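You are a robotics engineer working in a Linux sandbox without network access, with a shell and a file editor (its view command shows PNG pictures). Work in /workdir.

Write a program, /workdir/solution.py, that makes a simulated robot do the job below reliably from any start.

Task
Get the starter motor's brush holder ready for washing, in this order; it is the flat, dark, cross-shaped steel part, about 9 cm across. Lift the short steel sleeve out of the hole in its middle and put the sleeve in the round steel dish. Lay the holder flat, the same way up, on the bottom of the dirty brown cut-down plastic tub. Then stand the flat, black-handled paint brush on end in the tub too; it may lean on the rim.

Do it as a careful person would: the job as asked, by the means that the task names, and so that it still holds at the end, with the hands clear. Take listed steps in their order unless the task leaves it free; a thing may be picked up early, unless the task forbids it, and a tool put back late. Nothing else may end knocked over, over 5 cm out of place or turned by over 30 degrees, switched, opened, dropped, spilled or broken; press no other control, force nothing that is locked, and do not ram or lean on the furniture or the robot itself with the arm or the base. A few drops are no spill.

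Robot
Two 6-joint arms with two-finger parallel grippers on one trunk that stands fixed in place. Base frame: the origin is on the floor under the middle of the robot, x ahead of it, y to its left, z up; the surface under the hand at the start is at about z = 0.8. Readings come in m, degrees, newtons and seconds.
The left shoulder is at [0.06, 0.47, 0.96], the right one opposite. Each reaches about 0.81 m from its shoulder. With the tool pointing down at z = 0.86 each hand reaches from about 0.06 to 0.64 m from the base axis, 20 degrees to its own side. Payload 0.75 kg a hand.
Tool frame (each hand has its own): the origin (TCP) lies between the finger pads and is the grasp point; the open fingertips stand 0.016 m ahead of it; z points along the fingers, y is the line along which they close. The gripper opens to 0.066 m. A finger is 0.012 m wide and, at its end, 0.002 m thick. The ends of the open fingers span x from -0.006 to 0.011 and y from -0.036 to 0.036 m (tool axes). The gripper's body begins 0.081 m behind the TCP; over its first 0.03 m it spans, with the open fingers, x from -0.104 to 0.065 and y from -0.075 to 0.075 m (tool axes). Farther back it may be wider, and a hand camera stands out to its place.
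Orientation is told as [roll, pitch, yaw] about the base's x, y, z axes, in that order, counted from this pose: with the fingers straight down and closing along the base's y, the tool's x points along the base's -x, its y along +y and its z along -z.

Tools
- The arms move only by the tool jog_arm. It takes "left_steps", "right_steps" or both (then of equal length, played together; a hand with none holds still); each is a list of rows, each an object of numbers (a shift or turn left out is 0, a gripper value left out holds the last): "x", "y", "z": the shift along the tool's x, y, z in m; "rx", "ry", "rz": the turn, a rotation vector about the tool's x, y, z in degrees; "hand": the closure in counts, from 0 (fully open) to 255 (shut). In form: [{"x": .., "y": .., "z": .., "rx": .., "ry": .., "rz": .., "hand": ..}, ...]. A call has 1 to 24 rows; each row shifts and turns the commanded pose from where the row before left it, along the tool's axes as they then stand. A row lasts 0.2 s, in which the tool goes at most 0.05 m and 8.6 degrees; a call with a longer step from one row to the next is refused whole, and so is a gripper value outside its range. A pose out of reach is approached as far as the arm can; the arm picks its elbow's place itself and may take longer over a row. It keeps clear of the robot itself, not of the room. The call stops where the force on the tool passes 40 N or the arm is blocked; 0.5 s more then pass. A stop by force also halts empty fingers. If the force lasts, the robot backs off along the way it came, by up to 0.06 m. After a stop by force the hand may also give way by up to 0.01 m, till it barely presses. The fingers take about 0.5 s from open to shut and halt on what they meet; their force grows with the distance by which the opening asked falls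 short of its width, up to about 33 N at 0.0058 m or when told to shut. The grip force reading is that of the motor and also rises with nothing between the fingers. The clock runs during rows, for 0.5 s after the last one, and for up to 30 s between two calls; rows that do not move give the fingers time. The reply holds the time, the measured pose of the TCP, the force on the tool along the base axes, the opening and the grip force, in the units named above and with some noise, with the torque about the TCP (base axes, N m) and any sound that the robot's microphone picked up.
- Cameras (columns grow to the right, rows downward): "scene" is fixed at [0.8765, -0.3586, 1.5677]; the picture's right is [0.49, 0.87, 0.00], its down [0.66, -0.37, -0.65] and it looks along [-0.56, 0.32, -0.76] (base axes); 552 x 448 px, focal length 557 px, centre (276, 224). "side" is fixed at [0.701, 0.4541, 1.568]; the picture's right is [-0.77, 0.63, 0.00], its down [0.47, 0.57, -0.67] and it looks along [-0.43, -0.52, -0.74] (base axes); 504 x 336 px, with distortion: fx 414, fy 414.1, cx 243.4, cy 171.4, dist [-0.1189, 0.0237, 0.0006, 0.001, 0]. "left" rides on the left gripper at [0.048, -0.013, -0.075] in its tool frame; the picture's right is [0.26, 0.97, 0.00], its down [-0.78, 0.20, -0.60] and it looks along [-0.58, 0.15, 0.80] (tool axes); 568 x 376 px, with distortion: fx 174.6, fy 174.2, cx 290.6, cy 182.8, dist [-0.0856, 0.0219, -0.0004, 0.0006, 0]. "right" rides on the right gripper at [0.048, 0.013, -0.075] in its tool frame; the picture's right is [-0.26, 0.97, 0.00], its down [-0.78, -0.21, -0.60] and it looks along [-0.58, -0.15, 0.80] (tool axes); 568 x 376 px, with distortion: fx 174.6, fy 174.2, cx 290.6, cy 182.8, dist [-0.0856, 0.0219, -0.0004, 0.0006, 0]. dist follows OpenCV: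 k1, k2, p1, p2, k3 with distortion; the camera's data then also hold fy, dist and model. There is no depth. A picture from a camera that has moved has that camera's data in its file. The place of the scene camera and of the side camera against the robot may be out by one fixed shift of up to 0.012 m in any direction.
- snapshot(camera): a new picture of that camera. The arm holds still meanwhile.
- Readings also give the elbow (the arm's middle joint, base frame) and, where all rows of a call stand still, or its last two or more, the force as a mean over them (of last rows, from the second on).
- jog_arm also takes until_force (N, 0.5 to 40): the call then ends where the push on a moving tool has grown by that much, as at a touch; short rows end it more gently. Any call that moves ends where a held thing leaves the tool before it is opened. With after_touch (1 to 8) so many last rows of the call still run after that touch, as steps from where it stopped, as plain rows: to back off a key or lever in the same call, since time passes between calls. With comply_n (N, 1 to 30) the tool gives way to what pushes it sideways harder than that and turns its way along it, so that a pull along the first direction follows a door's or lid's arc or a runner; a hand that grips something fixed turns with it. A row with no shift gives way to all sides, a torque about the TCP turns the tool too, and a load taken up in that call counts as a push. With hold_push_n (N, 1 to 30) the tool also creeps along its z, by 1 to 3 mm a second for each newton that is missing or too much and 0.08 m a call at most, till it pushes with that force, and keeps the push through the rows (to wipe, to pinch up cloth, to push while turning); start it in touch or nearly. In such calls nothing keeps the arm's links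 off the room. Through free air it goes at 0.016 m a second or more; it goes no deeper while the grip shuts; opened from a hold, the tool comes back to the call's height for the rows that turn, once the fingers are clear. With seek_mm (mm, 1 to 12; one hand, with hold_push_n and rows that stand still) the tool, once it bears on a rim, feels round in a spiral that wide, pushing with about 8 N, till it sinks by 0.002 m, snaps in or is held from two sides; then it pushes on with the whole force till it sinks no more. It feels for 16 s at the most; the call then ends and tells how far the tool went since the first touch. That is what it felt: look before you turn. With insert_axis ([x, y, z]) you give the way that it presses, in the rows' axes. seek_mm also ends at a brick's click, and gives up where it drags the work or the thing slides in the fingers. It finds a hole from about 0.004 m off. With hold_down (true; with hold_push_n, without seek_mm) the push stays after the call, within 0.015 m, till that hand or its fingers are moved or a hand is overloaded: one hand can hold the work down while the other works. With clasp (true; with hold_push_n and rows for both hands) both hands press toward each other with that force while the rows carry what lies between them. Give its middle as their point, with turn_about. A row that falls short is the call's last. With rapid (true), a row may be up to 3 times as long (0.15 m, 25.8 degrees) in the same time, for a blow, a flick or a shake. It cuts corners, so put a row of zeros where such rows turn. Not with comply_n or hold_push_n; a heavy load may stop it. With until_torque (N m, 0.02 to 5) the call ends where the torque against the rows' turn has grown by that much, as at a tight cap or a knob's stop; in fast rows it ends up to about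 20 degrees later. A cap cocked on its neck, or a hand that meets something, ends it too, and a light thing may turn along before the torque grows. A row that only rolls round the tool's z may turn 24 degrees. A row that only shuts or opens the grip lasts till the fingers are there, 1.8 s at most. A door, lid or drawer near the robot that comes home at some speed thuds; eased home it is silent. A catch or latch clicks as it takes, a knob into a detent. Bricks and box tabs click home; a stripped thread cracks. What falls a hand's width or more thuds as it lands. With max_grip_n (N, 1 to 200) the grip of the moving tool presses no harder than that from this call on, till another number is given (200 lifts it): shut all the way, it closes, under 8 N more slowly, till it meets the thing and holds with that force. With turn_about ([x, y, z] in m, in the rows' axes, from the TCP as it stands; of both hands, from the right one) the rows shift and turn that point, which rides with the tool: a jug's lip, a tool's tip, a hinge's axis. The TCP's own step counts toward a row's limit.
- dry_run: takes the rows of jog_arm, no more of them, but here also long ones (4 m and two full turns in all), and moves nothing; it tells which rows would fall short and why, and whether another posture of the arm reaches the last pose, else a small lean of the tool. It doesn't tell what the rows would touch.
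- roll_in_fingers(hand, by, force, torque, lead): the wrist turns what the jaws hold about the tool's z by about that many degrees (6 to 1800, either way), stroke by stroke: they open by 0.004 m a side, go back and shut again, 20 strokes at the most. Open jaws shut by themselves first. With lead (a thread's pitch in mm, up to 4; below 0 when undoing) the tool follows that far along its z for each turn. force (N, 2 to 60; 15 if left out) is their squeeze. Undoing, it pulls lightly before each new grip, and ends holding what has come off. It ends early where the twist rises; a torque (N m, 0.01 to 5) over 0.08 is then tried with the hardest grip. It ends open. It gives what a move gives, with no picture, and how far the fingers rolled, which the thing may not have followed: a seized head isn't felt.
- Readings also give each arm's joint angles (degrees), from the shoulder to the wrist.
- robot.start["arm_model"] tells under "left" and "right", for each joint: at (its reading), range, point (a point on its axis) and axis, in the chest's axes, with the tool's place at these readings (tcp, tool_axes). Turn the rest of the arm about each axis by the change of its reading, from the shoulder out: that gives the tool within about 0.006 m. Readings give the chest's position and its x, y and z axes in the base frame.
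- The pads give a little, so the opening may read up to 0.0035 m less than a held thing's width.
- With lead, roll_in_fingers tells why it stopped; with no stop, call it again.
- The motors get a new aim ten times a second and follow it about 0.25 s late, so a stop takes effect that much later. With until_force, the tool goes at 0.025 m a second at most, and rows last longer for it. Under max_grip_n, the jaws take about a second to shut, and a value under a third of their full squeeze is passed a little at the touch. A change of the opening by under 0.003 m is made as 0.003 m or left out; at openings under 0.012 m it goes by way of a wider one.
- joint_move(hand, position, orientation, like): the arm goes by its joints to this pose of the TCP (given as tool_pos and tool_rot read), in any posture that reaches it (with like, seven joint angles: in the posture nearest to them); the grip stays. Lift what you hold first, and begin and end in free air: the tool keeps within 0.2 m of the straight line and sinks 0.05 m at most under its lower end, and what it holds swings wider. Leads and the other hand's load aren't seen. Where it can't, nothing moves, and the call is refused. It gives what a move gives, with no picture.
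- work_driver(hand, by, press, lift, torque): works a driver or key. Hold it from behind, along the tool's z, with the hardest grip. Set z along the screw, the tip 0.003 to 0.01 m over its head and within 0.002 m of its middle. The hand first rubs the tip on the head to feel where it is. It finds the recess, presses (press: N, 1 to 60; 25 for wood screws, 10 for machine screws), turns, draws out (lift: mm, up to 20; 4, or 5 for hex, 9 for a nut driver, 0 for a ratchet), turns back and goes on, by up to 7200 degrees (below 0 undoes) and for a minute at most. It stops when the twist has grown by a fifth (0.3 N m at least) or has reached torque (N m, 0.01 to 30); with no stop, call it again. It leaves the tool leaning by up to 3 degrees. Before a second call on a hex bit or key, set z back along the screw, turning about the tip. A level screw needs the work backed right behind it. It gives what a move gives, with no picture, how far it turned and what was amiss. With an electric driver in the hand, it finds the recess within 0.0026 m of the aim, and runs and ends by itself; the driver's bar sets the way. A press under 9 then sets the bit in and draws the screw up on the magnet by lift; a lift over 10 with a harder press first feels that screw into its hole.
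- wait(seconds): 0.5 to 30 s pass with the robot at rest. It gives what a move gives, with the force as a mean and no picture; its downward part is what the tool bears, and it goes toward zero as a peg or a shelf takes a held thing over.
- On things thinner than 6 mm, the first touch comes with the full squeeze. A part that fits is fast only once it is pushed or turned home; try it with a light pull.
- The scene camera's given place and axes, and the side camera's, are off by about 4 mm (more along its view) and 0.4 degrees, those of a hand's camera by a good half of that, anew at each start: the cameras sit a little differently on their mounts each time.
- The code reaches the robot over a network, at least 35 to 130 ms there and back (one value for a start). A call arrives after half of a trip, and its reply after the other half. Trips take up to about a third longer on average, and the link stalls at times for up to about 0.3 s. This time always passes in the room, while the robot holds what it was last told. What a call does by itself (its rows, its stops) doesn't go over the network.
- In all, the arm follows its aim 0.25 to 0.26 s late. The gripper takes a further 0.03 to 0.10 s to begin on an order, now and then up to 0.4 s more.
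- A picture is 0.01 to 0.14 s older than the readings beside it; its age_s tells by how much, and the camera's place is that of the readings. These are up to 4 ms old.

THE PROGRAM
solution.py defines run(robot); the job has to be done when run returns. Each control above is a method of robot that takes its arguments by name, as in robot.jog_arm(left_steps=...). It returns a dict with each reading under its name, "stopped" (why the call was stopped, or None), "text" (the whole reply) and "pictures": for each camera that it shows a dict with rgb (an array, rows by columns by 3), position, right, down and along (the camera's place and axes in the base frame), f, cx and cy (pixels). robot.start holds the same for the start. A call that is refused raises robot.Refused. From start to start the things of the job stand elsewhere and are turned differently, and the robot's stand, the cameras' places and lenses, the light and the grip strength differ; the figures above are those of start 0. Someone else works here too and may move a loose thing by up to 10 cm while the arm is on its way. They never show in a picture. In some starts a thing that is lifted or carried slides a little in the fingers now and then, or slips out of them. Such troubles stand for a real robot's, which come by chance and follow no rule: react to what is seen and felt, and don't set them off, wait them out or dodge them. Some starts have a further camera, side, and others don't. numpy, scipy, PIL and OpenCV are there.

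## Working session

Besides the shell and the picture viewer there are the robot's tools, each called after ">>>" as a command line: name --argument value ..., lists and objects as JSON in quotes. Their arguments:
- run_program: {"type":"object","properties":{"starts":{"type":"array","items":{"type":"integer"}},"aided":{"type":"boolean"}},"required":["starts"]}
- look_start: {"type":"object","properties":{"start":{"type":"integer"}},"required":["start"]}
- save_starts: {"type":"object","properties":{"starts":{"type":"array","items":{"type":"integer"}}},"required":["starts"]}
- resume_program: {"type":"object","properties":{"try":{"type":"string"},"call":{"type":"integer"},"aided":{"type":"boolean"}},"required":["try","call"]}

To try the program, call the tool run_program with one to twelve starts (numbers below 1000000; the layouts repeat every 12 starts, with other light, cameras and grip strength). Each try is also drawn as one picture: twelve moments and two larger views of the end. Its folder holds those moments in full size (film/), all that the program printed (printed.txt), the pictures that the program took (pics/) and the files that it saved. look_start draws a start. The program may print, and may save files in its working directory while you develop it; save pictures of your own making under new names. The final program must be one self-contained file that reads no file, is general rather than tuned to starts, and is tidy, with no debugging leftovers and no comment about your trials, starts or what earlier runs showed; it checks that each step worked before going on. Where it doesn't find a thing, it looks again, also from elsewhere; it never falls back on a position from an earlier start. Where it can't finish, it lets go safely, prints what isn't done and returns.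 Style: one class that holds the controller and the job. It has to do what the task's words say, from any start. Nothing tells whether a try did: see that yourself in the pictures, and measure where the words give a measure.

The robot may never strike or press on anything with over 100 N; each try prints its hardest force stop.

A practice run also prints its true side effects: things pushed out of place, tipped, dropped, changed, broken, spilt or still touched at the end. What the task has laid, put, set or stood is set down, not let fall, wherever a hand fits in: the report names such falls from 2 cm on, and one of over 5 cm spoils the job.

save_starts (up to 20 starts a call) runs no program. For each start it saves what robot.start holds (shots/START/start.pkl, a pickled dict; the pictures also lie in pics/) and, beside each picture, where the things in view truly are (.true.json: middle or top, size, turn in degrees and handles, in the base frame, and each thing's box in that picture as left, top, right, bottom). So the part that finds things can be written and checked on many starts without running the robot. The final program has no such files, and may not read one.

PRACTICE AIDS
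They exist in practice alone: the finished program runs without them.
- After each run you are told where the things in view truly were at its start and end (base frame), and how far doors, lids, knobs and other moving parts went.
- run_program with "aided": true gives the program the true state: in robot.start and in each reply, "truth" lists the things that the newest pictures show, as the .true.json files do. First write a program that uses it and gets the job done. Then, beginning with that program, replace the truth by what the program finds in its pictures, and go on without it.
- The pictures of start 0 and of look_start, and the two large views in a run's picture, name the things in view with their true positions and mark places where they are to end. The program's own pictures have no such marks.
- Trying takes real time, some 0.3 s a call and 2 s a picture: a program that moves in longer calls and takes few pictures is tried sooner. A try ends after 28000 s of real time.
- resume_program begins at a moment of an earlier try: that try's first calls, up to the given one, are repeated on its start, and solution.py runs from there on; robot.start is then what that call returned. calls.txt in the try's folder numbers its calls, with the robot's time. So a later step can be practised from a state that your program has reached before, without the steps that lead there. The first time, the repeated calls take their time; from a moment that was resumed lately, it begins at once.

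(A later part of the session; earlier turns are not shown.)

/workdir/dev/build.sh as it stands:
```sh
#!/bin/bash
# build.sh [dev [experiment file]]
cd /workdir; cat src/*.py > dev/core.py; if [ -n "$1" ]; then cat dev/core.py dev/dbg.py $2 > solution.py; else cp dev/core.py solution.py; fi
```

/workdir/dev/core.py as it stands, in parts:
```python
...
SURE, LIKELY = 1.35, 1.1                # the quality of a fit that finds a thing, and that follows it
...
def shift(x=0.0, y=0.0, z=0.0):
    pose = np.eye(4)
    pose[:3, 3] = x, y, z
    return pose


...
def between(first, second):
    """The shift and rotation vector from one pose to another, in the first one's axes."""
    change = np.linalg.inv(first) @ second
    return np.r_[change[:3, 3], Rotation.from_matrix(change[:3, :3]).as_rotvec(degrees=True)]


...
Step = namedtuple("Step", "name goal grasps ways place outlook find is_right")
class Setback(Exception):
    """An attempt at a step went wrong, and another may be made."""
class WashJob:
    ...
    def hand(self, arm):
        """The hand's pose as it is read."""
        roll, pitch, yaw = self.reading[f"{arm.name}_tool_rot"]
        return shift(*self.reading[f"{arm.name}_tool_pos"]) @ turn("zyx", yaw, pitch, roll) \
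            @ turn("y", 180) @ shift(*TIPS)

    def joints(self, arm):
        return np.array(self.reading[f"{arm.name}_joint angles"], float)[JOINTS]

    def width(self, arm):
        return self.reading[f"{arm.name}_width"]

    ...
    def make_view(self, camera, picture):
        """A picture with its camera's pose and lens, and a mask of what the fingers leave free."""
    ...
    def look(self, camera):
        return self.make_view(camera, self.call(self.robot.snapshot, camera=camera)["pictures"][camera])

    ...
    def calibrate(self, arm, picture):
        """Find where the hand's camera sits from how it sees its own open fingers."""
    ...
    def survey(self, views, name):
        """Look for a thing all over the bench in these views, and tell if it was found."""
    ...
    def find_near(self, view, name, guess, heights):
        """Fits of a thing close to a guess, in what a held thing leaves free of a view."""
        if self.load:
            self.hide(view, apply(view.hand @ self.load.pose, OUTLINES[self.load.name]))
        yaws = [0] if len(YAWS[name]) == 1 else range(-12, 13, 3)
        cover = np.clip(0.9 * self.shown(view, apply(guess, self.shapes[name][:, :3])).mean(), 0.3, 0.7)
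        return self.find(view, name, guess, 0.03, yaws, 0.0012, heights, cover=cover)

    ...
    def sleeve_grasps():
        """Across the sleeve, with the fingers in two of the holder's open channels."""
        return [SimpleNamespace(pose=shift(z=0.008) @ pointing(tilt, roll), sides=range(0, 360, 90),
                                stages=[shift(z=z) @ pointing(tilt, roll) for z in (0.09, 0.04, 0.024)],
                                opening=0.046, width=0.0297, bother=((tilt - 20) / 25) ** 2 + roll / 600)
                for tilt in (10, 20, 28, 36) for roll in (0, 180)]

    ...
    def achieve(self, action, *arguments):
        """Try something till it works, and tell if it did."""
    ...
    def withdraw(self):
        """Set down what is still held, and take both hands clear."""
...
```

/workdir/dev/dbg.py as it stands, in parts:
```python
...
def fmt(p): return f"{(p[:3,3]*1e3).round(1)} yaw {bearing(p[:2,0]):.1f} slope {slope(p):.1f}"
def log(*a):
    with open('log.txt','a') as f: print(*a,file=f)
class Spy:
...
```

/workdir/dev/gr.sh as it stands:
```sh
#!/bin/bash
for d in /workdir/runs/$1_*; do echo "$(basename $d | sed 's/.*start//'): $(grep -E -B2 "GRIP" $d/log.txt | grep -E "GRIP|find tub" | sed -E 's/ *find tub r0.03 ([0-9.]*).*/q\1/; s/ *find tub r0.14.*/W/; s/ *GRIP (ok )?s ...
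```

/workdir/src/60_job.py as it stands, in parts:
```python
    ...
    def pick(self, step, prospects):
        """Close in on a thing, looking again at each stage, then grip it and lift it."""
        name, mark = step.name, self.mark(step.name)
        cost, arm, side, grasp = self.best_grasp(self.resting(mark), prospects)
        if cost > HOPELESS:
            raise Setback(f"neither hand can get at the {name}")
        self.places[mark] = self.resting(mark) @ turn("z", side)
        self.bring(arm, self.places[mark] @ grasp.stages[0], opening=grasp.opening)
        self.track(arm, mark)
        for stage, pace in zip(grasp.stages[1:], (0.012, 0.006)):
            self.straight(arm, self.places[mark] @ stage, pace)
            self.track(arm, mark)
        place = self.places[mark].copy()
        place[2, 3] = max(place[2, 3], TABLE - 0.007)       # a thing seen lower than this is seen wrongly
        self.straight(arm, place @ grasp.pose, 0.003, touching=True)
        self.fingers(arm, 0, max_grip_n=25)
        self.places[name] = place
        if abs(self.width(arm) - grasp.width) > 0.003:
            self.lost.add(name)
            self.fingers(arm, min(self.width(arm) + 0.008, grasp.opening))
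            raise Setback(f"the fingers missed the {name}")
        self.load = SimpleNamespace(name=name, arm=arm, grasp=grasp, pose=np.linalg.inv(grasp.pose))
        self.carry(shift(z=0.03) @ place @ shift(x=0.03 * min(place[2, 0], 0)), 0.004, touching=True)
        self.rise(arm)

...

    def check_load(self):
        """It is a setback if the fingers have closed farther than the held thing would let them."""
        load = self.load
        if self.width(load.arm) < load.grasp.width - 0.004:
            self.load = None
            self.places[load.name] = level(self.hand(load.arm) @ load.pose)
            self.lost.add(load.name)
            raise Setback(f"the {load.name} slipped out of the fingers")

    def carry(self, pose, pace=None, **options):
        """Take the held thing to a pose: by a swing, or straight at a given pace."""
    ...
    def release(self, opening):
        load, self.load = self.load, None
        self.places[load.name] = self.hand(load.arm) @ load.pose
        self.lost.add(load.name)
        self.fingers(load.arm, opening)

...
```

>>> run_program --starts '[140,119,128,131,130,124,117,125]' --aided true

```text
start 140: the program ran to its end; ended at 157 s after 85 calls; force stops 0; side effects: none; picture: runs/040_start140/film.png
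truly, at the start (base frame, m): keeper sleeve middle [0.46, 0.0, 0.809], turned -90.0 degrees; dish top [0.525, 0.21, 0.814], turned -122.0 degrees; brush holder middle [0.46, 0.0, 0.806], turned -90.0 degrees; paint brush middle [0.469, -0.268, 0.806], turned -174.0 degrees; cut-down tub middle [0.584, -0.056, 0.837], turned -9.0 degrees; steel parts dish middle [0.525, 0.21, 0.821], turned -122.0 degrees
truly, at the end (base frame, m): keeper sleeve middle [0.526, 0.205, 0.823], turned -56.0 degrees; dish top [0.525, 0.21, 0.814], turned -122.0 degrees; brush holder middle [0.599, -0.038, 0.81], turned -129.0 degrees; paint brush middle [0.54, -0.052, 0.901], turned 6.0 degrees; cut-down tub middle [0.59, -0.046, 0.837], turned -4.0 degrees; steel parts dish middle [0.525, 0.21, 0.821], turned -122.0 degrees
truly, parts that move: centre plate turns from 0 (shut) to 360 (open) degrees: 0 at the start, 0 to 0 on the way, 0 at the end; shift fork turns from 0 (shut) to 22 (open) degrees: -0 at the start, -0 to -0 on the way, -0 at the end; drive pinion slides from 0 (shut) to 15 (open) mm: -0 at the start, -0 to -0 on the way, -0 at the end; spring coil slides from 0 (shut) to 5 (open) mm: 0 at the start, 0 to 0 on the way, 0 at the end
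Setback: the holder has been moved.

start 119: the program ran to its end; ended at 152 s after 79 calls; force stops 0; side effects: none; picture: runs/040_start119/film.png
truly, at the start (base frame, m): keeper sleeve middle [0.41, 0.0, 0.809], turned -90.0 degrees; dish top [0.345, 0.269, 0.814], turned 178.0 degrees; brush holder middle [0.41, 0.0, 0.806], turned -90.0 degrees; paint brush middle [0.386, -0.168, 0.806], turned -56.0 degrees; cut-down tub middle [0.55, 0.02, 0.837], turned -90.0 degrees; steel parts dish middle [0.345, 0.269, 0.821], turned 178.0 degrees
truly, at the end (base frame, m): keeper sleeve middle [0.341, 0.267, 0.823], turned -82.0 degrees; dish top [0.345, 0.269, 0.814], turned 178.0 degrees; brush holder middle [0.569, 0.005, 0.81], turned -44.0 degrees; wash tub top [0.556, 0.01, 0.804], turned -80.0 degrees; paint brush middle [0.505, 0.006, 0.9], turned 7.0 degrees; cut-down tub middle [0.556, 0.01, 0.837], turned -80.0 degrees; steel parts dish middle [0.345, 0.269, 0.821], turned 178.0 degrees
truly, parts that move: centre plate turns from 0 (shut) to 360 (open) degrees: 0 at the start, 0 to 0 on the way, 0 at the end; shift fork turns from 0 (shut) to 22 (open) degrees: -0 at the start, -0 to -0 on the way, -0 at the end; drive pinion slides from 0 (shut) to 15 (open) mm: -0 at the start, -0 to -0 on the way, -0 at the end; tester switch turns from -18 (shut) to 18 (open) degrees: -17.9 at the start, -17.9 to -17.9 on the way, -17.9 at the end; spring coil slides from 0 (shut) to 5 (open) mm: 0 at the start, 0 to 0 on the way, 0 at the end

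start 128: the program ran to its end; ended at 153 s after 80 calls; force stops 0; side effects: none; picture: runs/040_start128/film.png
truly, at the start (base frame, m): keeper sleeve middle [0.46, 0.0, 0.809], turned -90.0 degrees; dish top [0.525, 0.21, 0.814], turned -122.0 degrees; brush holder middle [0.46, 0.0, 0.806], turned -90.0 degrees; wash tub top [0.584, -0.056, 0.804], turned -9.0 degrees; paint brush middle [0.469, -0.269, 0.806], turned -174.0 degrees; cut-down tub middle [0.584, -0.056, 0.837], turned -9.0 degrees; steel parts dish middle [0.525, 0.21, 0.821], turned -122.0 degrees
truly, at the end (base frame, m): keeper sleeve middle [0.527, 0.206, 0.823], turned -57.0 degrees; dish top [0.525, 0.21, 0.814], turned -122.0 degrees; brush holder middle [0.599, -0.042, 0.81], turned -68.0 degrees; wash tub top [0.587, -0.048, 0.804], turned -14.0 degrees; paint brush middle [0.559, -0.089, 0.901], turned 58.0 degrees; cut-down tub middle [0.587, -0.048, 0.837], turned -14.0 degrees; steel parts dish middle [0.525, 0.21, 0.821], turned -122.0 degrees
truly, parts that move: centre plate turns from 0 (shut) to 360 (open) degrees: 0 at the start, 0 to 0 on the way, 0 at the end; shift fork turns from 0 (shut) to 22 (open) degrees: -0 at the start, -0 to -0 on the way, -0 at the end; drive pinion slides from 0 (shut) to 15 (open) mm: -0 at the start, -0 to -0 on the way, -0 at the end; spring coil slides from 0 (shut) to 5 (open) mm: 0 at the start, 0 to 0 on the way, 0 at the end

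start 131: the program ran to its end; ended at 371 s after 229 calls; force stops 0; side effects: none; picture: runs/040_start131/film.png
truly, at the start (base frame, m): keeper sleeve middle [0.41, 0.0, 0.809], turned -90.0 degrees; dish top [0.345, 0.269, 0.814], turned 178.0 degrees; brush holder middle [0.41, 0.0, 0.806], turned -90.0 degrees; wash tub top [0.55, 0.02, 0.804], turned -90.0 degrees; paint brush middle [0.386, -0.168, 0.806], turned -55.0 degrees; cut-down tub middle [0.55, 0.02, 0.837], turned -90.0 degrees; steel parts dish middle [0.345, 0.269, 0.821], turned 178.0 degrees
truly, at the end (base frame, m): keeper sleeve middle [0.349, 0.266, 0.823], turned -79.0 degrees; dish top [0.345, 0.269, 0.814], turned 178.0 degrees; brush holder middle [0.348, 0.267, 0.82], turned -83.0 degrees; wash tub top [0.55, 0.02, 0.804], turned -90.0 degrees; paint brush middle [0.386, -0.168, 0.806], turned -55.0 degrees; cut-down tub middle [0.55, 0.02, 0.837], turned -90.0 degrees; steel parts dish middle [0.345, 0.269, 0.821], turned 178.0 degrees
truly, parts that move: centre plate turns from 0 (shut) to 360 (open) degrees: 0 at the start, 0 to 0 on the way, 0 at the end; shift fork turns from 0 (shut) to 22 (open) degrees: -0 at the start, -0 to -0 on the way, -0 at the end; drive pinion slides from 0 (shut) to 15 (open) mm: -0 at the start, -0 to -0 on the way, -0 at the end; tester switch turns from -18 (shut) to 18 (open) degrees: -17.9 at the start, -17.9 to -17.9 on the way, -17.9 at the end
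Setback: the holder is not where it was.
Setback: the holder was not found.
Setback: the holder was not found.
Setback: the holder was not found.
Setback: the holder was not found.
Setback: the holder was not found.
Setback: the holder was not found.
Setback: the holder was not found.
Not done: the holder is not in its place in the tub.
Not done: the brush is not in its place in the tub.

start 130: the program ran to its end; ended at 200 s after 104 calls; force stops 0; side effects: none; picture: runs/040_start130/film.png
truly, at the start (base frame, m): keeper sleeve middle [0.41, -0.05, 0.809], turned -90.0 degrees; dish top [0.448, 0.187, 0.814], turned 129.0 degrees; brush holder middle [0.41, -0.05, 0.806], turned -90.0 degrees; wash tub top [0.518, -0.106, 0.804], turned 1.0 degrees; paint brush middle [0.419, -0.274, 0.806], turned 32.0 degrees; cut-down tub middle [0.518, -0.106, 0.837], turned 1.0 degrees; steel parts dish middle [0.448, 0.187, 0.821], turned 129.0 degrees; scrap of emery cloth middle [0.662, -0.215, 0.806], its own corners [[0.646, -0.172, 0.805], [0.642, -0.257, 0.807], [0.679, -0.258, 0.806], [0.682, -0.174, 0.807]], 94% lying open
truly, at the end (base frame, m): keeper sleeve middle [0.446, 0.185, 0.823], turned -61.0 degrees; dish top [0.448, 0.187, 0.814], turned 129.0 degrees; brush holder middle [0.558, -0.099, 0.81], turned -104.0 degrees; wash tub top [0.546, -0.108, 0.804], turned -22.0 degrees; paint brush middle [0.52, -0.155, 0.894], turned 83.0 degrees; cut-down tub middle [0.546, -0.108, 0.837], turned -22.0 degrees; steel parts dish middle [0.448, 0.187, 0.821], turned 129.0 degrees
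truly, parts that move: centre plate turns from 0 (shut) to 360 (open) degrees: 0 at the start, 0 to 0 on the way, 0 at the end; shift fork turns from 0 (shut) to 22 (open) degrees: -0 at the start, -0 to -0 on the way, -0 at the end; drive pinion slides from 0 (shut) to 15 (open) mm: -0 at the start, -0 to -0 on the way, -0 at the end; spring coil slides from 0 (shut) to 5 (open) mm: 0 at the start, 0 to 0 on the way, 0 at the end
Setback: the brush has to be taken in another grasp.

start 124: the program ran to its end; ended at 156 s after 79 calls; force stops 0; side effects: none; picture: runs/040_start124/film.png
truly, at the start (base frame, m): keeper sleeve middle [0.41, 0.0, 0.809], turned -90.0 degrees; dish top [0.383, 0.245, 0.814], turned 50.0 degrees; brush holder middle [0.41, 0.0, 0.806], turned -90.0 degrees; wash tub top [0.55, 0.02, 0.804], turned -90.0 degrees; paint brush middle [0.496, -0.145, 0.806], turned -24.0 degrees; cut-down tub middle [0.55, 0.02, 0.837], turned -90.0 degrees; steel parts dish middle [0.383, 0.245, 0.821], turned 50.0 degrees
truly, at the end (base frame, m): keeper sleeve middle [0.385, 0.242, 0.823], turned -56.0 degrees; dish top [0.383, 0.245, 0.814], turned 50.0 degrees; brush holder middle [0.566, 0.016, 0.81], turned -130.0 degrees; wash tub top [0.553, 0.018, 0.804], turned -90.0 degrees; paint brush middle [0.502, 0.009, 0.9], turned 16.0 degrees; cut-down tub middle [0.553, 0.018, 0.837], turned -90.0 degrees; steel parts dish middle [0.383, 0.245, 0.821], turned 50.0 degrees
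truly, parts that move: centre plate turns from 0 (shut) to 360 (open) degrees: 0 at the start, 0 to 0 on the way, 0 at the end; shift fork turns from 0 (shut) to 22 (open) degrees: -0 at the start, -0 to -0 on the way, -0 at the end; drive pinion slides from 0 (shut) to 15 (open) mm: -0 at the start, -0 to -0 on the way, -0 at the end; spring coil slides from 0 (shut) to 5 (open) mm: 0 at the start, 0 to 0 on the way, 0 at the end; spray trigger turns from 0 (shut) to 16 (open) degrees: -0 at the start, -0 to -0 on the way, -0 at the end

start 117: the program ran to its end; ended at 166 s after 86 calls; force stops 0; side effects: none; picture: runs/040_start117/film.png
truly, at the start (base frame, m): keeper sleeve middle [0.41, -0.05, 0.809], turned -90.0 degrees; dish top [0.517, 0.22, 0.814], turned -38.0 degrees; brush holder middle [0.41, -0.05, 0.806], turned -90.0 degrees; paint brush middle [0.432, -0.306, 0.806], turned -43.0 degrees; cut-down tub middle [0.55, -0.03, 0.837], turned -90.0 degrees; steel parts dish middle [0.517, 0.22, 0.821], turned -38.0 degrees; scrap of emery cloth middle [0.662, -0.215, 0.806], its own corners [[0.646, -0.172, 0.805], [0.642, -0.257, 0.807], [0.679, -0.258, 0.806], [0.682, -0.174, 0.807]], 94% lying open; carbon brush middle [0.678, -0.308, 0.811], turned -80.0 degrees; carbon brush middle [0.69, -0.272, 0.811], turned 10.0 degrees; starter armature middle [0.741, -0.11, 0.834], turned -131.0 degrees; solenoid plunger middle [0.722, -0.205, 0.813], turned -80.0 degrees
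truly, at the end (base frame, m): keeper sleeve middle [0.519, 0.213, 0.823], turned -70.0 degrees; dish top [0.517, 0.22, 0.814], turned -38.0 degrees; brush holder middle [0.56, -0.014, 0.81], turned -119.0 degrees; paint brush middle [0.505, -0.035, 0.901], turned 17.0 degrees; cut-down tub middle [0.553, -0.025, 0.837], turned -87.0 degrees; steel parts dish middle [0.517, 0.22, 0.821], turned -38.0 degrees
truly, parts that move: centre plate turns from 0 (shut) to 360 (open) degrees: 0 at the start, 0 to 0 on the way, 0 at the end; shift fork turns from 0 (shut) to 22 (open) degrees: -0 at the start, -0 to -0 on the way, -0 at the end; drive pinion slides from 0 (shut) to 15 (open) mm: -0 at the start, -0 to -0 on the way, -0 at the end; tester switch turns from -18 (shut) to 18 (open) degrees: -17.9 at the start, -17.9 to -17.9 on the way, -17.9 at the end; growler switch turns from -18 (shut) to 18 (open) degrees: -17.9 at the start, -17.9 to -17.9 on the way, -17.9 at the end; spring coil slides from 0 (shut) to 5 (open) mm: 0 at the start, 0 to 0 on the way, 0 at the end
Setback: the holder has been moved.

start 125: the program ran to its end; ended at 383 s after 223 calls; force stops 0; side effects: brush holder tipped; brush holder was let fall 4 cm into its place; picture: runs/040_start125/film.png
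truly, at the start (base frame, m): keeper sleeve middle [0.36, -0.1, 0.809], turned -90.0 degrees; dish top [0.352, 0.123, 0.814], turned -78.0 degrees; brush holder middle [0.36, -0.1, 0.806], turned -90.0 degrees; wash tub top [0.5, -0.08, 0.804], turned -90.0 degrees; paint brush middle [0.441, -0.352, 0.806], turned 62.0 degrees; cut-down tub middle [0.5, -0.08, 0.837], turned -90.0 degrees; steel parts dish middle [0.352, 0.123, 0.821], turned -78.0 degrees; scrap of emery cloth middle [0.612, -0.265, 0.806], its own corners [[0.596, -0.222, 0.805], [0.592, -0.307, 0.807], [0.629, -0.308, 0.806], [0.632, -0.224, 0.807]], 94% lying open; carbon brush middle [0.628, -0.358, 0.811], turned -80.0 degrees; carbon brush middle [0.64, -0.322, 0.811], turned 10.0 degrees; starter armature middle [0.691, -0.16, 0.834], turned -131.0 degrees; solenoid plunger middle [0.672, -0.255, 0.813], turned -80.0 degrees; shift fork middle [0.717, -0.138, 0.868], turned to -0.0 degrees (shut 0.0, open 22.0)
truly, at the end (base frame, m): keeper sleeve middle [0.352, 0.12, 0.823], turned -78.0 degrees; dish top [0.352, 0.123, 0.814], turned -78.0 degrees; brush holder middle [0.441, -0.079, 0.837], turned -91.0 degrees; wash tub top [0.503, -0.079, 0.804], turned -91.0 degrees; paint brush middle [0.441, -0.352, 0.806], turned 62.0 degrees; cut-down tub middle [0.503, -0.079, 0.837], turned -91.0 degrees; steel parts dish middle [0.352, 0.123, 0.821], turned -78.0 degrees; tester switch middle [0.618, 0.432, 0.824], turned to -17.9 degrees (shut -18.0, open 18.0); carbon brush middle [0.628, -0.358, 0.811], turned -80.0 degrees; scrap of emery cloth middle [0.612, -0.265, 0.806], its own corners [[0.596, -0.222, 0.805], [0.592, -0.307, 0.807], [0.629, -0.308, 0.806], [0.632, -0.224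, 0.807]], 94% lying open; carbon brush middle [0.64, -0.322, 0.811], turned 10.0 degrees
truly, parts that move: shift fork turns from 0 (shut) to 22 (open) degrees: -0 at the start, -0 to -0 on the way, -0 at the end; centre plate turns from 0 (shut) to 360 (open) degrees: 0 at the start, 0 to 0 on the way, 0 at the end; drive pinion slides from 0 (shut) to 15 (open) mm: -0 at the start, -0 to -0 on the way, -0 at the end; tester switch turns from -18 (shut) to 18 (open) degrees: -17.9 at the start, -17.9 to -17.9 on the way, -17.9 at the end; growler switch turns from -18 (shut) to 18 (open) degrees: -17.9 at the start, -17.9 to -17.9 on the way, -17.9 at the end
Setback: the right arm was stopped: stopped in row 7 (right hand): the held thing left the tool; the commanded pose is now the measured one.
Setback: the holder slipped out of the fingers.
Setback: the holder was not found.
Setback: the holder was not found.
Setback: the holder was not found.
Setback: the holder was not found.
Setback: the holder was not found.
Setback: the holder was not found.
Not done: the holder is not in its place in the tub.
Not done: the brush is not in its place in the tub.
```

```bash
cd /workdir && dev/gr.sh 040; python dev/t_foot.py 040; echo; awk '/ATTEMPT sleeve/{n=1} /ATTEMPT holder/{m++} n&&m<2' runs/040_start131/log.txt | cut -c1-200 | head -70
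```

```text
117: q1.73  43/141a10 T 47/142a6 L8 f29 z0 t0 | q1.71  46/141a5 T 50/142a1 L9 f28 z0 t0  => 103 0.803
119: q1.58  40/141a6 T 44/142a5 L11 f18 z1 t0 | q1.57  44/141a2 T 49/142a2 L12 f20 z1 t0  => 108 0.803
124: q1.67  35/145a3 T 41/147a3 L10 f17 z6 t0 | q1.61  45/143a-0 T 51/146a1 L14 f18 z6 t0  => 109 0.804
125:  => 0 0.8
128: q1.73  40/142a8 T 40/143a7 L5 f29 z0 t0 | q1.73  45/141a1 T 45/142a0 L7 f29 z-1 t0  => 103 0.804
130: q1.91  42/141a21 T 47/141a21 L11 f20 z1 t0 | q1.91  45/140a18 T 52/140a17 L15 f15 z1 t0 | q1.85  46/140a17 T 52/139a17 L16 f13 z1 t0 | q1.87  46/139a17 T 51/139a17 L16 f13 z1 t0 | q1.85  48/139a16 T 54/139a17 L18 f11 z1 t0  => 119 0.803
131:  => 0 0.8
140: q1.56  39/142a2 T 42/143a1 L6 f29 z-1 t0 | q1.67  46/142a3 T 49/142a0 L9 f28 z-1 t0  => 104 0.804
040_start117 // f40z-1L-3 f42z0L-3 f30z0L-6 f30z0L-6 f28z0L8 f28z0L9 => f27z-1L13 holder -9 at 52
040_start119 // f37z0L-0 f40z3L-1 f19z3L-2 f19z3L-2 f17z1L11 f20z1L12 => f20z-1L18 holder -12 at 35
040_start124 // f29z2L3 f29z7L3 f16z8L-2 f16z8L-2 f17z6L10 f18z6L14 => f19z0L19 holder -11 at 28
040_start125 
040_start128 // f41z-1L-6 f39z-1L-6 f31z0L-8 f31z0L-8 f28z0L5 f29z-1L7 => f27z0L13 holder -10 at 54
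040_start130 // f33z0L-0 f36z2L-1 f13z6L-0 f13z6L-0 f11z1L13 f10z1L17 f8z1L18 f7z1L18 f6z1L20 f6z1L20 => f7z-1L27 holder -13 at 11
040_start131 
040_start140 // f41z-1L-7 f41z-1L-7 f42z1L-8 f30z-1L-8 f30z-1L-8 f29z-1L6 f28z-1L9 => f26z0L14 holder -9 at 39

ATTEMPT sleeve
PLAN sleeve left side 270 tilt 20 flip 0 pick 0.02 place 0.01
  1 swing    r t11 at [ 279. -399. 1030.] err [-0.9  0.8  0.1] [-0.6 -0.1 -0. ] q [ 17. -24. 116.   0.  87.   2.] F [10.4, 5.3, 6.0] w 0.066 
  2 swing    l t15 at [406.  -4. 891.] err [-1.8 -0.9  1.1] [-0.   0.2 -0. ] q [ 50.  40.  61.  14.  64. -45.] F [-14.7, 17.6, -1.5] w 0.0459 
  3 look left
      find holder r0.03 1.88 [407.8   1.6 801.9] yaw -88.5 slope 2.1 next [] 0.1s
  4 straight l t17 at [409.   2. 843.] err [ 0.4 -0.6  1.2] [-0.2  0.1  0.1] q [ 48.  42.  66.  17.  58. -48.] F [2.8, -3.2, 6.1] w 0.0459 
  5 look left
      find holder r0.03 1.85 [410.6   2.8 802.3] yaw -88.2 slope 2.5 next [] 0.1s
  6 straight l t18 at [411.   3. 826.] err [-0.3  0.2  0.1] [ 0.1 -0.  -0. ] q [ 48.  44.  67.  19.  56. -49.] F [3.6, -3.8, 5.6] w 0.0459 
  7 look left
      find holder r0.03 1.84 [411.6   3.  802.1] yaw -88.2 slope 2.6 next [] 0.1s
  8 straight l t21 at [412.   2. 811.] err [ 0.1 -0.7  0.7] [0.1 0.  0.1] q [ 48.  45.  68.  19.  54. -50.] F [2.3, -3.0, 6.5] w 0.0459 
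         TRUE sleeve [0.41, 0.001, 0.81] yaw -90.0 tilt 2 z [0.8, 0.819]
 10 grip 0.000 l t24 at [412.   3. 811.] err [-0.2  0.7  0.2] [0.  0.3 0.1] q [ 48.  45.  68.  19.  54. -50.] F [-5.4, 4.8, -0.6] w 0.0295 
         TRUE sleeve [0.411, 0.002, 0.836] yaw -90.0 tilt 2 z [0.826, 0.845]
         TRUE holder [0.412, 0.002, 0.832] yaw -89.0 tilt 0 z [0.826, 0.839]
 11 straight l t27 at [413.   4. 837.] err [ 0.6  1.  -3.4] [-0.1  0.7  0. ] q [ 48.  43.  66.  18.  58. -48.] F [3.1, -3.0, -8.1] w 0.0295 
         TRUE sleeve [0.412, 0.003, 0.873] yaw -90.0 tilt 2 z [0.864, 0.883]
         TRUE holder [0.413, 0.003, 0.87] yaw -89.0 tilt 1 z [0.864, 0.877]
 12 straight l t29 at [413.   5. 874.] err [ 0.4  1.1 -3.1] [0.  0.4 0.1] q [ 48.  41.  63.  16.  63. -46.] F [-0.8, 0.6, -9.6] w 0.0295 
         TRUE sleeve [0.328, 0.266, 0.874] yaw -82.0 tilt 4 z [0.864, 0.885]
         TRUE holder [0.33, 0.266, 0.871] yaw -82.0 tilt 1 z [0.864, 0.878]
 13 swing    l t32 at [330. 265. 876.] err [-0.3 -2.  -2.4] [ 0.2 -0.1 -0.1] q [ 28.  -1. 129.  24.  43. -68.] F [11.9, -6.2, -2.7] w 0.0295 
 14 look left
      find dish r0.03 1.35 [344.  267.9 801.9] yaw 0.1 slope 2.3 next [] 0.1s
         TRUE sleeve [0.342, 0.27, 0.836] yaw -83.0 tilt 1 z [0.827, 0.846]
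         TRUE holder [0.343, 0.268, 0.82] yaw -80.0 tilt 0 z [0.814, 0.827]
 15 straight l t34 at [345. 269. 838.] err [-0.5  0.4 -0.2] [ 0.3 -0.1 -0. ] q [ 24.   7. 128.  30.  39. -78.] F [-10.1, 3.6, 3.1] w 0.0295 
 16 look left
      find dish r0.03 1.63 [346.6 268.6 802.5] yaw 0.2 slope 1.9 next [] 0.1s
         TRUE sleeve [0.345, 0.267, 0.825] yaw -83.0 tilt 2 z [0.815, 0.835]
         TRUE holder [0.345, 0.267, 0.82] yaw -81.0 tilt 0 z [0.814, 0.827]
 17 straight l t36 at [348. 267. 826.] err [ 0.6 -2.4  4.2] [-0.  -0.8  0.4] q [ 24.   8. 129.  33.  36. -81.] F [2.5, 0.4, 16.6] w 0.0295 
         TRUE sleeve [0.349, 0.266, 0.823] yaw -78.0 tilt 0 z [0.814, 0.832]
         TRUE holder [0.348, 0.267, 0.82] yaw -83.0 tilt 0 z [0.814, 0.827]
 19 grip 0.046 l t39 at [347. 266. 827.] err [-0.3 -0.6  0.2] [ 0.  -0.2  0.1] q [ 24.   8. 129.  33.  36. -82.] F [5.5, -0.9, -0.2] w 0.0453 
 20 straight l t42 at [348. 270. 890.] err [-1.1 -0.4 -0.4] [-0.2 -0.3 -0.2] q [ 24.  -0. 124.  25.  48. -71.] F [-0.3, -1.7, -9.9] w 0.0456 
 21 look left
      find dish r0.03 1.52 [344.3 265.8 802.8] yaw 0.2 slope 2.4 next [] 0.1s
      find sleeve r0.0626 1.70 [348.4 264.4 818.1] yaw 0.2 slope 2.7 next [0.87, 0.85] 0.0s
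   PLACED sleeve True
ATTEMPT holder
PLAN holder left side 90 tilt 30 flip 1 pick 0.03 place 2.43
 22 swing    l t46 at [399.   1. 896.] err [-0.4 -1.6  0.8] [0.3 0.1 0. ] q [  64.   39.   66.  -30.   66. -104.] F [-9.2, 21.0, -2.6] w 0.0335 
 23 look left
      find holder r0.03 0.72 [391.9   9.8 790.2] yaw -6.7 slope 2.1 next [0.64, 0.6] 0.1s
      find holder r0.14 0.83 [301.8 -10.6 822.7] yaw 7.5 slope 7.3 next [0.82, 0.69] 0.1s
SETBACK the holder is not where it was
```

```bash
cd /workdir && awk '/ATTEMPT holder/{m++} m>=1&&m<4' runs/040_start125/log.txt | cut -c1-200 | head -50
```

```text
ATTEMPT holder
PLAN holder right side 90 tilt 26 flip 1 pick 0.01 place 0.04
 22 swing    l t45 at [ 280.  401. 1028.] err [ 0.4  0.9 -1.9] [ 0.8 -0.  -0.1] q [ 17. -24. 116.   1.  87.   2.] F [10.9, -4.2, 2.2] w 0.0463 
 24 swing    r t51 at [352. -97. 894.] err [ 1.7 -1.9 -1.3] [-0.4  0.3 -0.1] q [  63.   20.   98.  -30.   55. -100.] F [-6.4, -12.9, 0.5] w 0.0341 
 25 look right
      find holder r0.03 1.85 [348.8 -92.5 800.2] yaw 1.5 slope 0.8 next [] 0.1s
 26 straight r t53 at [348. -93. 851.] err [ 0.7 -0.6  0.5] [-0.3  0.3  0.4] q [ 63.  23. 101. -31.  48. -99.] F [-0.4, 1.8, 5.4] w 0.0341 
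 27 look right
      find holder r0.03 1.89 [349.4 -93.6 799.7] yaw 1.4 slope 1.3 next [] 0.1s
 28 straight r t56 at [372. -93. 824.] err [-0.4  0.   0.6] [-0.1  0.2 -0.1] q [  60.   27.  100.  -32.   42. -100.] F [-8.1, -12.6, 3.1] w 0.0341 
 29 look right
      find holder r0.03 1.87 [350.3 -95.1 800.6] yaw 1.4 slope 1.5 next [] 0.1s
         TRUE holder [0.362, -0.098, 0.806] yaw -90.0 tilt 0 z [0.8, 0.813]
 30 straight r t58 at [379. -93. 806.] err [0.8 1.7 4. ] [0.4 0.5 0.3] q [ 59.  30. 100. -33.  40. -99.] F [-6.8, -8.0, 5.9] w 0.0338 
 32 grip 0.000 r t62 at [380. -93. 806.] err [ 1.2 -0.2  0.4] [ 0.   0.2 -0. ] q [ 59.  30. 100. -33.  40. -98.] F [-1.3, -0.1, -0.7] w 0.0166 
         TRUE holder [0.36, -0.102, 0.832] yaw -90.0 tilt 1 z [0.825, 0.839]
 33 straight r t65 at [378. -97. 831.] err [ 0.4 -2.1 -0.6] [-0.2  0.3 -0.1] q [  59.   27.   99.  -31.   44. -102.] F [-0.7, -2.6, -9.2] w 0.0166 
         TRUE holder [0.359, -0.104, 0.867] yaw -91.0 tilt 1 z [0.859, 0.874]
 34 straight r t66 at [377. -98. 866.] err [-0.6 -1.8 -1.2] [-0.2 -0.1  0. ] q [  59.   23.   98.  -28.   48. -106.] F [0.4, -1.6, -9.8] w 0.0166 
         TRUE holder [0.441, -0.079, 0.837] yaw -91.0 tilt 91 z [0.8, 0.874]
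         TRUE tub [0.503, -0.079, 0.837] yaw -91.0 tilt 0 z [0.8, 0.874]
 35 swing    r t69 at [485. -76. 901.] err [-25.3  -0.5  -4.6] [-1.3 -0.5  3.4] q [  48.   32.   75.  -17.   52. -140.] F [0.9, 1.7, -2.0] w 0.0 stopped in row 7 (right hand): the held thing left the 
SETBACK the right arm was stopped: stopped in row 7 (right hand): the held thing left the tool; the commanded pose is now the measured one
ATTEMPT holder
SETBACK the holder slipped out of the fingers
ATTEMPT holder
 36 swing    r t70 at [496. -92. 909.] err [-1.   0.6  3.1] [ 0.2  0.5 -0.1] q [  41.   28.   80.    1.   46. -152.] F [16.4, 15.6, -0.7] w 0.0658 
 37 look right
      find tub r0.03 1.75 [500.4 -73.6 807. ] yaw -0.5 slope 2.5 next [1.23, 0.92] 0.1s
      find holder r0.051 0.71 [ 450.1 -109.9  797.9] yaw -21.8 slope 5.5 next [0.57, 0.53] 0.1s
 38 swing    r t74 at [486. -69. 910.] err [-2.3  0.8  3.9] [ 0.1 -0.2 -0.1] q [ 52.  43.  54. -24.  75. -76.] F [-15.7, -21.1, -3.5] w 0.0658 
 39 look right
      find tub r0.03 1.88 [495.5 -69.5 801.2] yaw -0.4 slope 2.7 next [0.97, 0.85] 0.1s
      find holder r0.051 0.78 [ 457.7 -114.6  816.9] yaw -20.4 slope 1.0 next [0.66] 0.1s
 41 swing    r t81 at [494. -78. 911.] err [-0.8  0.8  3.7] [-0.5  0.2  0.1] q [ 42.  38.  59.  -0.  68. 100.] F [21.2, 20.0, 2.2] w 0.0658 
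 42 look right
      find tub r0.03 1.80 [502.  -72.3 805.6] yaw -0.5 slope 1.8 next [1.0, 0.98] 0.1s
      find holder r0.051 0.77 [ 466.2 -119.2  804.1] yaw -10.5 slope 12.2 next [0.63] 0.0s
   PLACED holder False
 43 swing    r t83 at [411. -72. 954.] err [-0.4 -0.   2.2] [-0.2  0.6  0.2] q [ 50.  25.  74.  -4.  67. 109.] F [15.4, 17.9, 2.8] w 0.0658 
 44 look right
      find holder rall 0.88 [ 566.4 -408.3  808.9] yaw 3.6 slope 2.5 next [0.81, 0.79] 0.2s
 45 swing    r t87 at [ 280. -399. 1031.] err [-0.2  1.   1.3] [-1.  -0.3  0.1] q [ 17. -24. 116.   1.  88.   2.] F [11.5, 5.2, 3.8] w 0.0658 
 46 look scene
 47 look right
 48 look left
 49 look side
      find holder rall 0.88 [597.   32.2 800.5] yaw 12.4 slope 0.0 next [0.86, 0.78] 0.2s
      find holder rall 0.80 [ 631.3 -204.   806.3] yaw 24.3 slope 6.2 next [0.78, 0.73] 0.2s
      find holder rall 1.00 [346.1 156.4 829.4] yaw 25.2 slope 7.2 next [0.79, 0.71] 0.2s
```

```bash
cd /workdir && n=0; for d in runs/0[1-4]*; do [ -f $d/printed.txt ] && grep -q -E "slipped|left the tool" $d/printed.txt && echo "$(basename $d): $(grep -E "slipped|Not done" $d/printed.txt | sed -E 's/Setback: the //; s/ out of the fingers//; s/ is not in its.*//' | uniq | tr '\n' ' ') $(grep -B3 -m1 'left the' $d/log.txt 2>/dev/null | grep -E 'TRUE (holder|brush|sleeve)|left the' | sed -E 's/ +/ /g; s/err.*//' | tr '\n' ' ')"; done; ls -d runs/0[1-4]* | wc -l; ls runs/040_start131/pics | head -20
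```

```text
010_start1: Trying again: the brush slipped.   TRUE brush [0.406, -0.396, 0.806] yaw -28.0 tilt 0 z [0.8, 0.813]  79 swing r t163 at [ 402. -292. 845.]  
010_start6: Trying again: the brush slipped.   TRUE brush [0.22, -0.051, 0.822] yaw 63.0 tilt 11 z [0.797, 0.846]  82 swing r t172 at [ 303. -101. 862.]  
015_start48: brush slipped.   TRUE holder [0.546, -0.051, 0.81] yaw -60.0 tilt 0 z [0.804, 0.817]  TRUE brush [0.539, 0.008, 0.883] yaw -94.0 tilt 43 z [0.811, 0.955]  98 swing r t207 at [487. -28. 924.]  
015_start51: holder slipped. brush slipped.  
015_start53: holder slipped. brush slipped. Not done: the brush   TRUE holder [0.375, -0.014, 0.826] yaw -86.0 tilt 1 z [0.819, 0.834]  TRUE holder [0.383, 0.021, 0.806] yaw -99.0 tilt 0 z [0.8, 0.813]  42 straight r t91 at [374. 21. 895.]  
015_start55: holder slipped. Not done: the holder Not done: the brush  
016_start62: holder slipped.   TRUE holder [0.363, -0.093, 0.806] yaw -89.0 tilt 0 z [0.8, 0.813]  TRUE holder [0.361, -0.095, 0.806] yaw -89.0 tilt 0 z [0.8, 0.813]  33 straight r t70 at [389. -93. 830.]  
016_start66: holder slipped.   TRUE holder [0.415, -0.077, 0.806] yaw -65.0 tilt 0 z [0.8, 0.813]  49 swing r t102 at [436. -50. 900.]  
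016_start68: holder slipped.   TRUE holder [0.459, 0.007, 0.806] yaw -90.0 tilt 0 z [0.8, 0.813]  TRUE holder [0.46, 0.003, 0.806] yaw -91.0 tilt 0 z [0.8, 0.813]  33 straight r t69 at [486. -1. 830.]  
016_start71: holder slipped.   TRUE holder [0.407, -0.006, 0.806] yaw -94.0 tilt 0 z [0.8, 0.813]  32 straight l t69 at [412. -24. 833.]  
017_start66: holder slipped.   TRUE holder [0.294, -0.09, 0.83] yaw -94.0 tilt 0 z [0.823, 0.836]  TRUE holder [0.302, -0.092, 0.806] yaw -91.0 tilt 0 z [0.8, 0.813]  48 straight r t102 at [ 327. -102. 847.]  
017_start71: holder slipped.   TRUE holder [0.409, 0.0, 0.829] yaw -91.0 tilt 1 z [0.822, 0.836]  TRUE holder [0.41, -0.003, 0.806] yaw -91.0 tilt 0 z [0.8, 0.813]  33 straight l t70 at [413. -22. 868.]  
018_start72: sleeve slipped.  
018_start73: sleeve slipped. Not done: the sleeve Not done: the holder Not done: the brush  
018_start74: sleeve slipped. Not done: the sleeve Not done: the holder Not done: the brush  
018_start75: sleeve slipped.  
018_start76: sleeve slipped.  
018_start77: sleeve slipped. Not done: the sleeve Not done: the holder Not done: the brush  
019_start89: holder slipped.   TRUE holder [0.357, -0.097, 0.829] yaw -91.0 tilt 1 z [0.822, 0.837]  TRUE holder [0.388, -0.105, 0.806] yaw -94.0 tilt 0 z [0.8, 0.813]  34 straight r t74 at [376. -91. 873.]  
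021_start108: holder slipped.  
026_start101:   TRUE brush [0.363, -0.144, 0.805] yaw 124.0 tilt 179 z [0.798, 0.813]  32 grip 0.000 r t254 at [ 387. -174. 815.]  
029_start126: holder slipped.   TRUE holder [0.36, -0.053, 0.83] yaw -91.0 tilt 1 z [0.823, 0.837]  TRUE holder [0.375, -0.053, 0.806] yaw -85.0 tilt 0 z [0.8, 0.813]  34 straight r t72 at [392. -65. 870.]  
031_start144: holder slipped. Not done: the holder Not done: the brush  
031_start150: holder slipped.  
032_start140: holder slipped.   TRUE holder [0.413, 0.077, 0.816] yaw -79.0 tilt 15 z [0.8, 0.832]  TRUE holder [0.409, 0.079, 0.806] yaw -77.0 tilt 0 z [0.8, 0.813]  38 straight r t71 at [411. 99. 860.]  
035_start140: brush slipped.   TRUE holder [0.579, -0.039, 0.81] yaw -137.0 tilt 0 z [0.804, 0.817]  TRUE brush [0.601, -0.041, 0.865] yaw -166.0 tilt 36 z [0.8, 0.93] 138 straight r t303 at [655. -35. 948.]  
040_start125: holder slipped. Not done: the holder Not done: the brush   TRUE holder [0.441, -0.079, 0.837] yaw -91.0 tilt 91 z [0.8, 0.874]  35 swing r t69 at [485. -76. 901.]  
162
000_left.json
000_left.png
000_right.json
000_right.png
000_scene.json
000_scene.png
000_side.json
000_side.png
004_left.json
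004_left.png
007_left.json
007_left.png
009_left.json
009_left.png
018_left.json
018_left.png
021_left.json
021_left.png
027_left.json
027_left.png
```

```bash
cd /workdir && python - <<'E'
import cv2,numpy as np
ims=[cv2.imread(f'runs/040_start131/pics/{n}_left.png') for n in ('009','018')]
ims=[cv2.resize(i[60:300,150:430],None,fx=2.5,fy=2.5,interpolation=cv2.INTER_CUBIC) for i in ims]
cv2.imwrite('/tmp/a.png',np.hstack(ims))
E
sed -n 8,16p runs/040_start131/calls.txt
```

```text
8 20.8 s jog_arm
9 21.9 s jog_arm
10 24.1 s jog_arm
11 26.7 s jog_arm
12 28.6 s jog_arm
13 32.0 s jog_arm
14 32.1 s snapshot
15 34.1 s jog_arm
16 34.2 s snapshot
```

View /tmp/a.png

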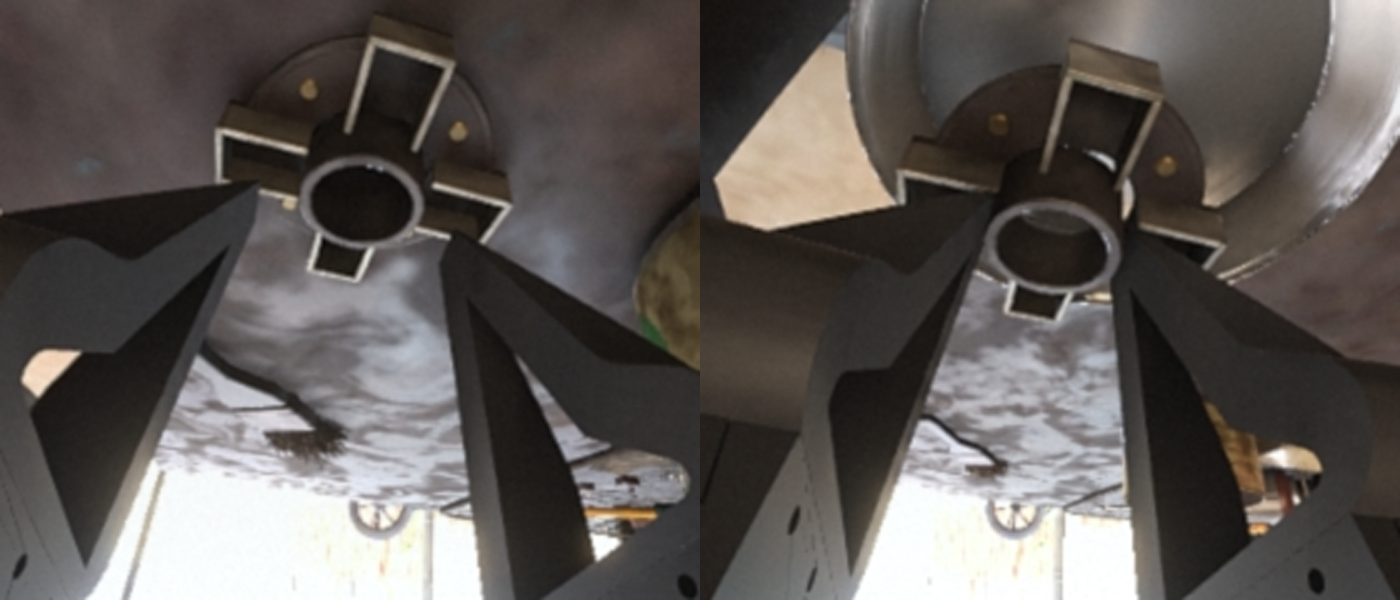

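```bash
cd /workdir && python - <<'E'
p='src/60_job.py'
s=open(p).read()
s=s.replace('''        self.places[name] = place
        if abs(self.width(arm) - grasp.width) > 0.003:
            self.lost.add(name)
''','''        if abs(self.width(arm) - grasp.width) > 0.003:
            self.lost.add(mark)
''')
s=s.replace('''        self.load = SimpleNamespace(name=name, arm=arm, grasp=grasp, pose=np.linalg.inv(grasp.pose))
        self.carry(shift(z=0.03) @ place @ shift(x=0.03 * min(place[2, 0], 0)), 0.004, touching=True)
''','''        self.places[name] = place
        self.load = SimpleNamespace(name=name, arm=arm, grasp=grasp, pose=np.linalg.inv(grasp.pose))
        self.carry(shift(z=0.03) @ place @ shift(x=0.03 * min(place[2, 0], 0)), 0.004, touching=True)
        if mark != name:
            self.check_left_behind(mark)
''')
s=s.replace('''    def check_load(self):''','''    def check_left_behind(self, name):
        """It is a setback if a thing has come up with what was lifted out of it; both are then set back."""
        load, place = self.load, self.places[name]
        fits = self.find_near(self.look(load.arm.name), name, place, (0, 0.01, 0.02, 0.03))
        if fits and fits[0].quality > LIKELY and between(place, fits[0].pose)[2] > 0.012:
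            self.carry(place, 0.003, touching=True)
            self.release(load.grasp.opening)
            del self.places[load.name]
            raise Setback(f"the {name} came up with the {load.name}")

    def check_load(self):''')
open(p,'w').write(s)
E
dev/build.sh dev
```

```text
(no output)
```

>>> run_program --starts '[131]' --aided true

```text
start 131: the program ran to its end; ended at 155 s after 83 calls; force stops 0; side effects: none; picture: runs/041_start131/film.png
truly, at the start (base frame, m): keeper sleeve middle [0.41, 0.0, 0.809], turned -90.0 degrees; dish top [0.345, 0.269, 0.814], turned 178.0 degrees; brush holder middle [0.41, 0.0, 0.806], turned -90.0 degrees; wash tub top [0.55, 0.02, 0.804], turned -90.0 degrees; paint brush middle [0.386, -0.168, 0.806], turned -55.0 degrees; cut-down tub middle [0.55, 0.02, 0.837], turned -90.0 degrees; steel parts dish middle [0.345, 0.269, 0.821], turned 178.0 degrees
truly, at the end (base frame, m): keeper sleeve middle [0.344, 0.267, 0.823], turned -82.0 degrees; dish top [0.345, 0.269, 0.814], turned 178.0 degrees; brush holder middle [0.559, 0.005, 0.81], turned -128.0 degrees; wash tub top [0.548, 0.012, 0.804], turned -87.0 degrees; paint brush middle [0.498, 0.0, 0.901], turned 12.0 degrees; cut-down tub middle [0.548, 0.012, 0.837], turned -87.0 degrees; steel parts dish middle [0.345, 0.269, 0.821], turned 178.0 degrees
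truly, parts that move: centre plate turns from 0 (shut) to 360 (open) degrees: 0 at the start, 0 to 0 on the way, 0 at the end; shift fork turns from 0 (shut) to 22 (open) degrees: -0 at the start, -0 to -0 on the way, -0 at the end; drive pinion slides from 0 (shut) to 15 (open) mm: -0 at the start, -0 to -0 on the way, -0 at the end; tester switch turns from -18 (shut) to 18 (open) degrees: -17.9 at the start, -17.9 to -17.9 on the way, -17.9 at the end; spring coil slides from 0 (shut) to 5 (open) mm: 0 at the start, 0 to 0 on the way, 0 at the end; spray trigger turns from 0 (shut) to 16 (open) degrees: -0 at the start, -0 to -0 on the way, -0 at the end
```

>>> save_starts --starts '[131,125,144]'

```text
shots/131: start.pkl, pics/000_scene.true.json, pics/000_right.true.json, pics/000_left.true.json, pics/000_side.true.json
shots/125: start.pkl, pics/000_scene.true.json, pics/000_right.true.json, pics/000_left.true.json, pics/000_side.true.json
shots/144: start.pkl, pics/000_scene.true.json, pics/000_right.true.json, pics/000_left.true.json, pics/000_side.true.json
```

```bash
cd /workdir && grep -A4 "^ 11 straight" runs/041_start131/log.txt | cut -c1-160; cat > dev/e12.py <<'E'
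START=131
class Res(Dev):
    def go(s,now):
        start=s.robot.start['pictures']
        for arm in s.arms.values(): s.calibrate(arm,start[arm.name])
        views=[s.make_view(c,start[c]) for c in s.cameras]
        for n in("dish","tub","holder","brush"): s.survey(views,n)
        s.reading=now
        for arm in s.arms.values(): arm.aim=s.joints(arm)
        s.arms['right'].parked=True;arm=s.arms['left']
        g=[g for g in s.sleeve_grasps()][2]
        place=s.hand(arm)@np.linalg.inv(g.pose);log(fmt(place))
        s.places['holder']=place;s.places['sleeve']=place
        s.load=SimpleNamespace(name='sleeve',arm=arm,grasp=g,pose=np.linalg.inv(g.pose))
        st=Step("sleeve", "dish", s.sleeve_grasps, s.sleeve_ways, s.place_sleeve,(0.02, 70, 0.2), s.find_lying, lambda pose: True)
        try:
            s.carry(shift(z=.03)@place,.004,touching=True);s.check_left_behind('holder')
        except Setback as e: print(e)
        s.achieve(s.attempt,st)
        s.withdraw()
def run(robot):
    spy=Spy(robot);now=robot.start;spy.start=_pickle.load(open(f'/workdir/shots/{START}/start.pkl','rb'))
    Res(spy).go(now)
E
dev/build.sh dev dev/e12.py
```

```text
 11 straight l t27 at [412.   2. 841.] err [ 0.5 -0.6  0.8] [-0.5  0.1  0.1] q [ 48.  43.  66.  18.  57. -48.] F [7.0, -8.3, -5.9] w 0.0295 
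 12 look left
      find holder r0.03 1.87 [409.3   3.9 802.4] yaw -88.6 slope 2.7 next [1.01, 0.69] 0.1s
         TRUE sleeve [0.411, 0.001, 0.874] yaw -90.0 tilt 1 z [0.864, 0.883]
 13 straight l t29 at [413.   4. 876.] err [ 0.1  1.7 -1.1] [-0.1  0.4  0.1] q [ 48.  40.  64.  16.  62. -46.] F [-0.5, 1.6, -9.9] w 0.0295 
```

>>> resume_program --try "040_start131" --call 10 --aided true

```text
start 131: the program ran to its end; ended at 79 s after 28 calls; force stops 0; side effects: none; picture: runs/043_start131/film.png
truly, at the start (base frame, m): keeper sleeve middle [0.41, 0.0, 0.809], turned -90.0 degrees; dish top [0.345, 0.269, 0.814], turned 178.0 degrees; brush holder middle [0.41, 0.0, 0.806], turned -90.0 degrees; wash tub top [0.55, 0.02, 0.804], turned -90.0 degrees; paint brush middle [0.386, -0.168, 0.806], turned -55.0 degrees; cut-down tub middle [0.55, 0.02, 0.837], turned -90.0 degrees; steel parts dish middle [0.345, 0.269, 0.821], turned 178.0 degrees
truly, at the end (base frame, m): keeper sleeve middle [0.345, 0.264, 0.823], turned -82.0 degrees; dish top [0.345, 0.269, 0.814], turned 178.0 degrees; brush holder middle [0.419, 0.0, 0.806], turned -85.0 degrees; wash tub top [0.55, 0.02, 0.804], turned -90.0 degrees; paint brush middle [0.386, -0.168, 0.806], turned -55.0 degrees; cut-down tub middle [0.55, 0.02, 0.837], turned -90.0 degrees; steel parts dish middle [0.345, 0.269, 0.821], turned 178.0 degrees
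truly, parts that move: centre plate turns from 0 (shut) to 360 (open) degrees: 0 at the start, 0 to 0 on the way, 0 at the end; shift fork turns from 0 (shut) to 22 (open) degrees: -0 at the start, -0 to -0 on the way, -0 at the end; drive pinion slides from 0 (shut) to 15 (open) mm: -0 at the start, -0 to -0 on the way, -0 at the end; tester switch turns from -18 (shut) to 18 (open) degrees: -17.9 at the start, -17.9 to -17.9 on the way, -17.9 at the end
the holder came up with the sleeve
```

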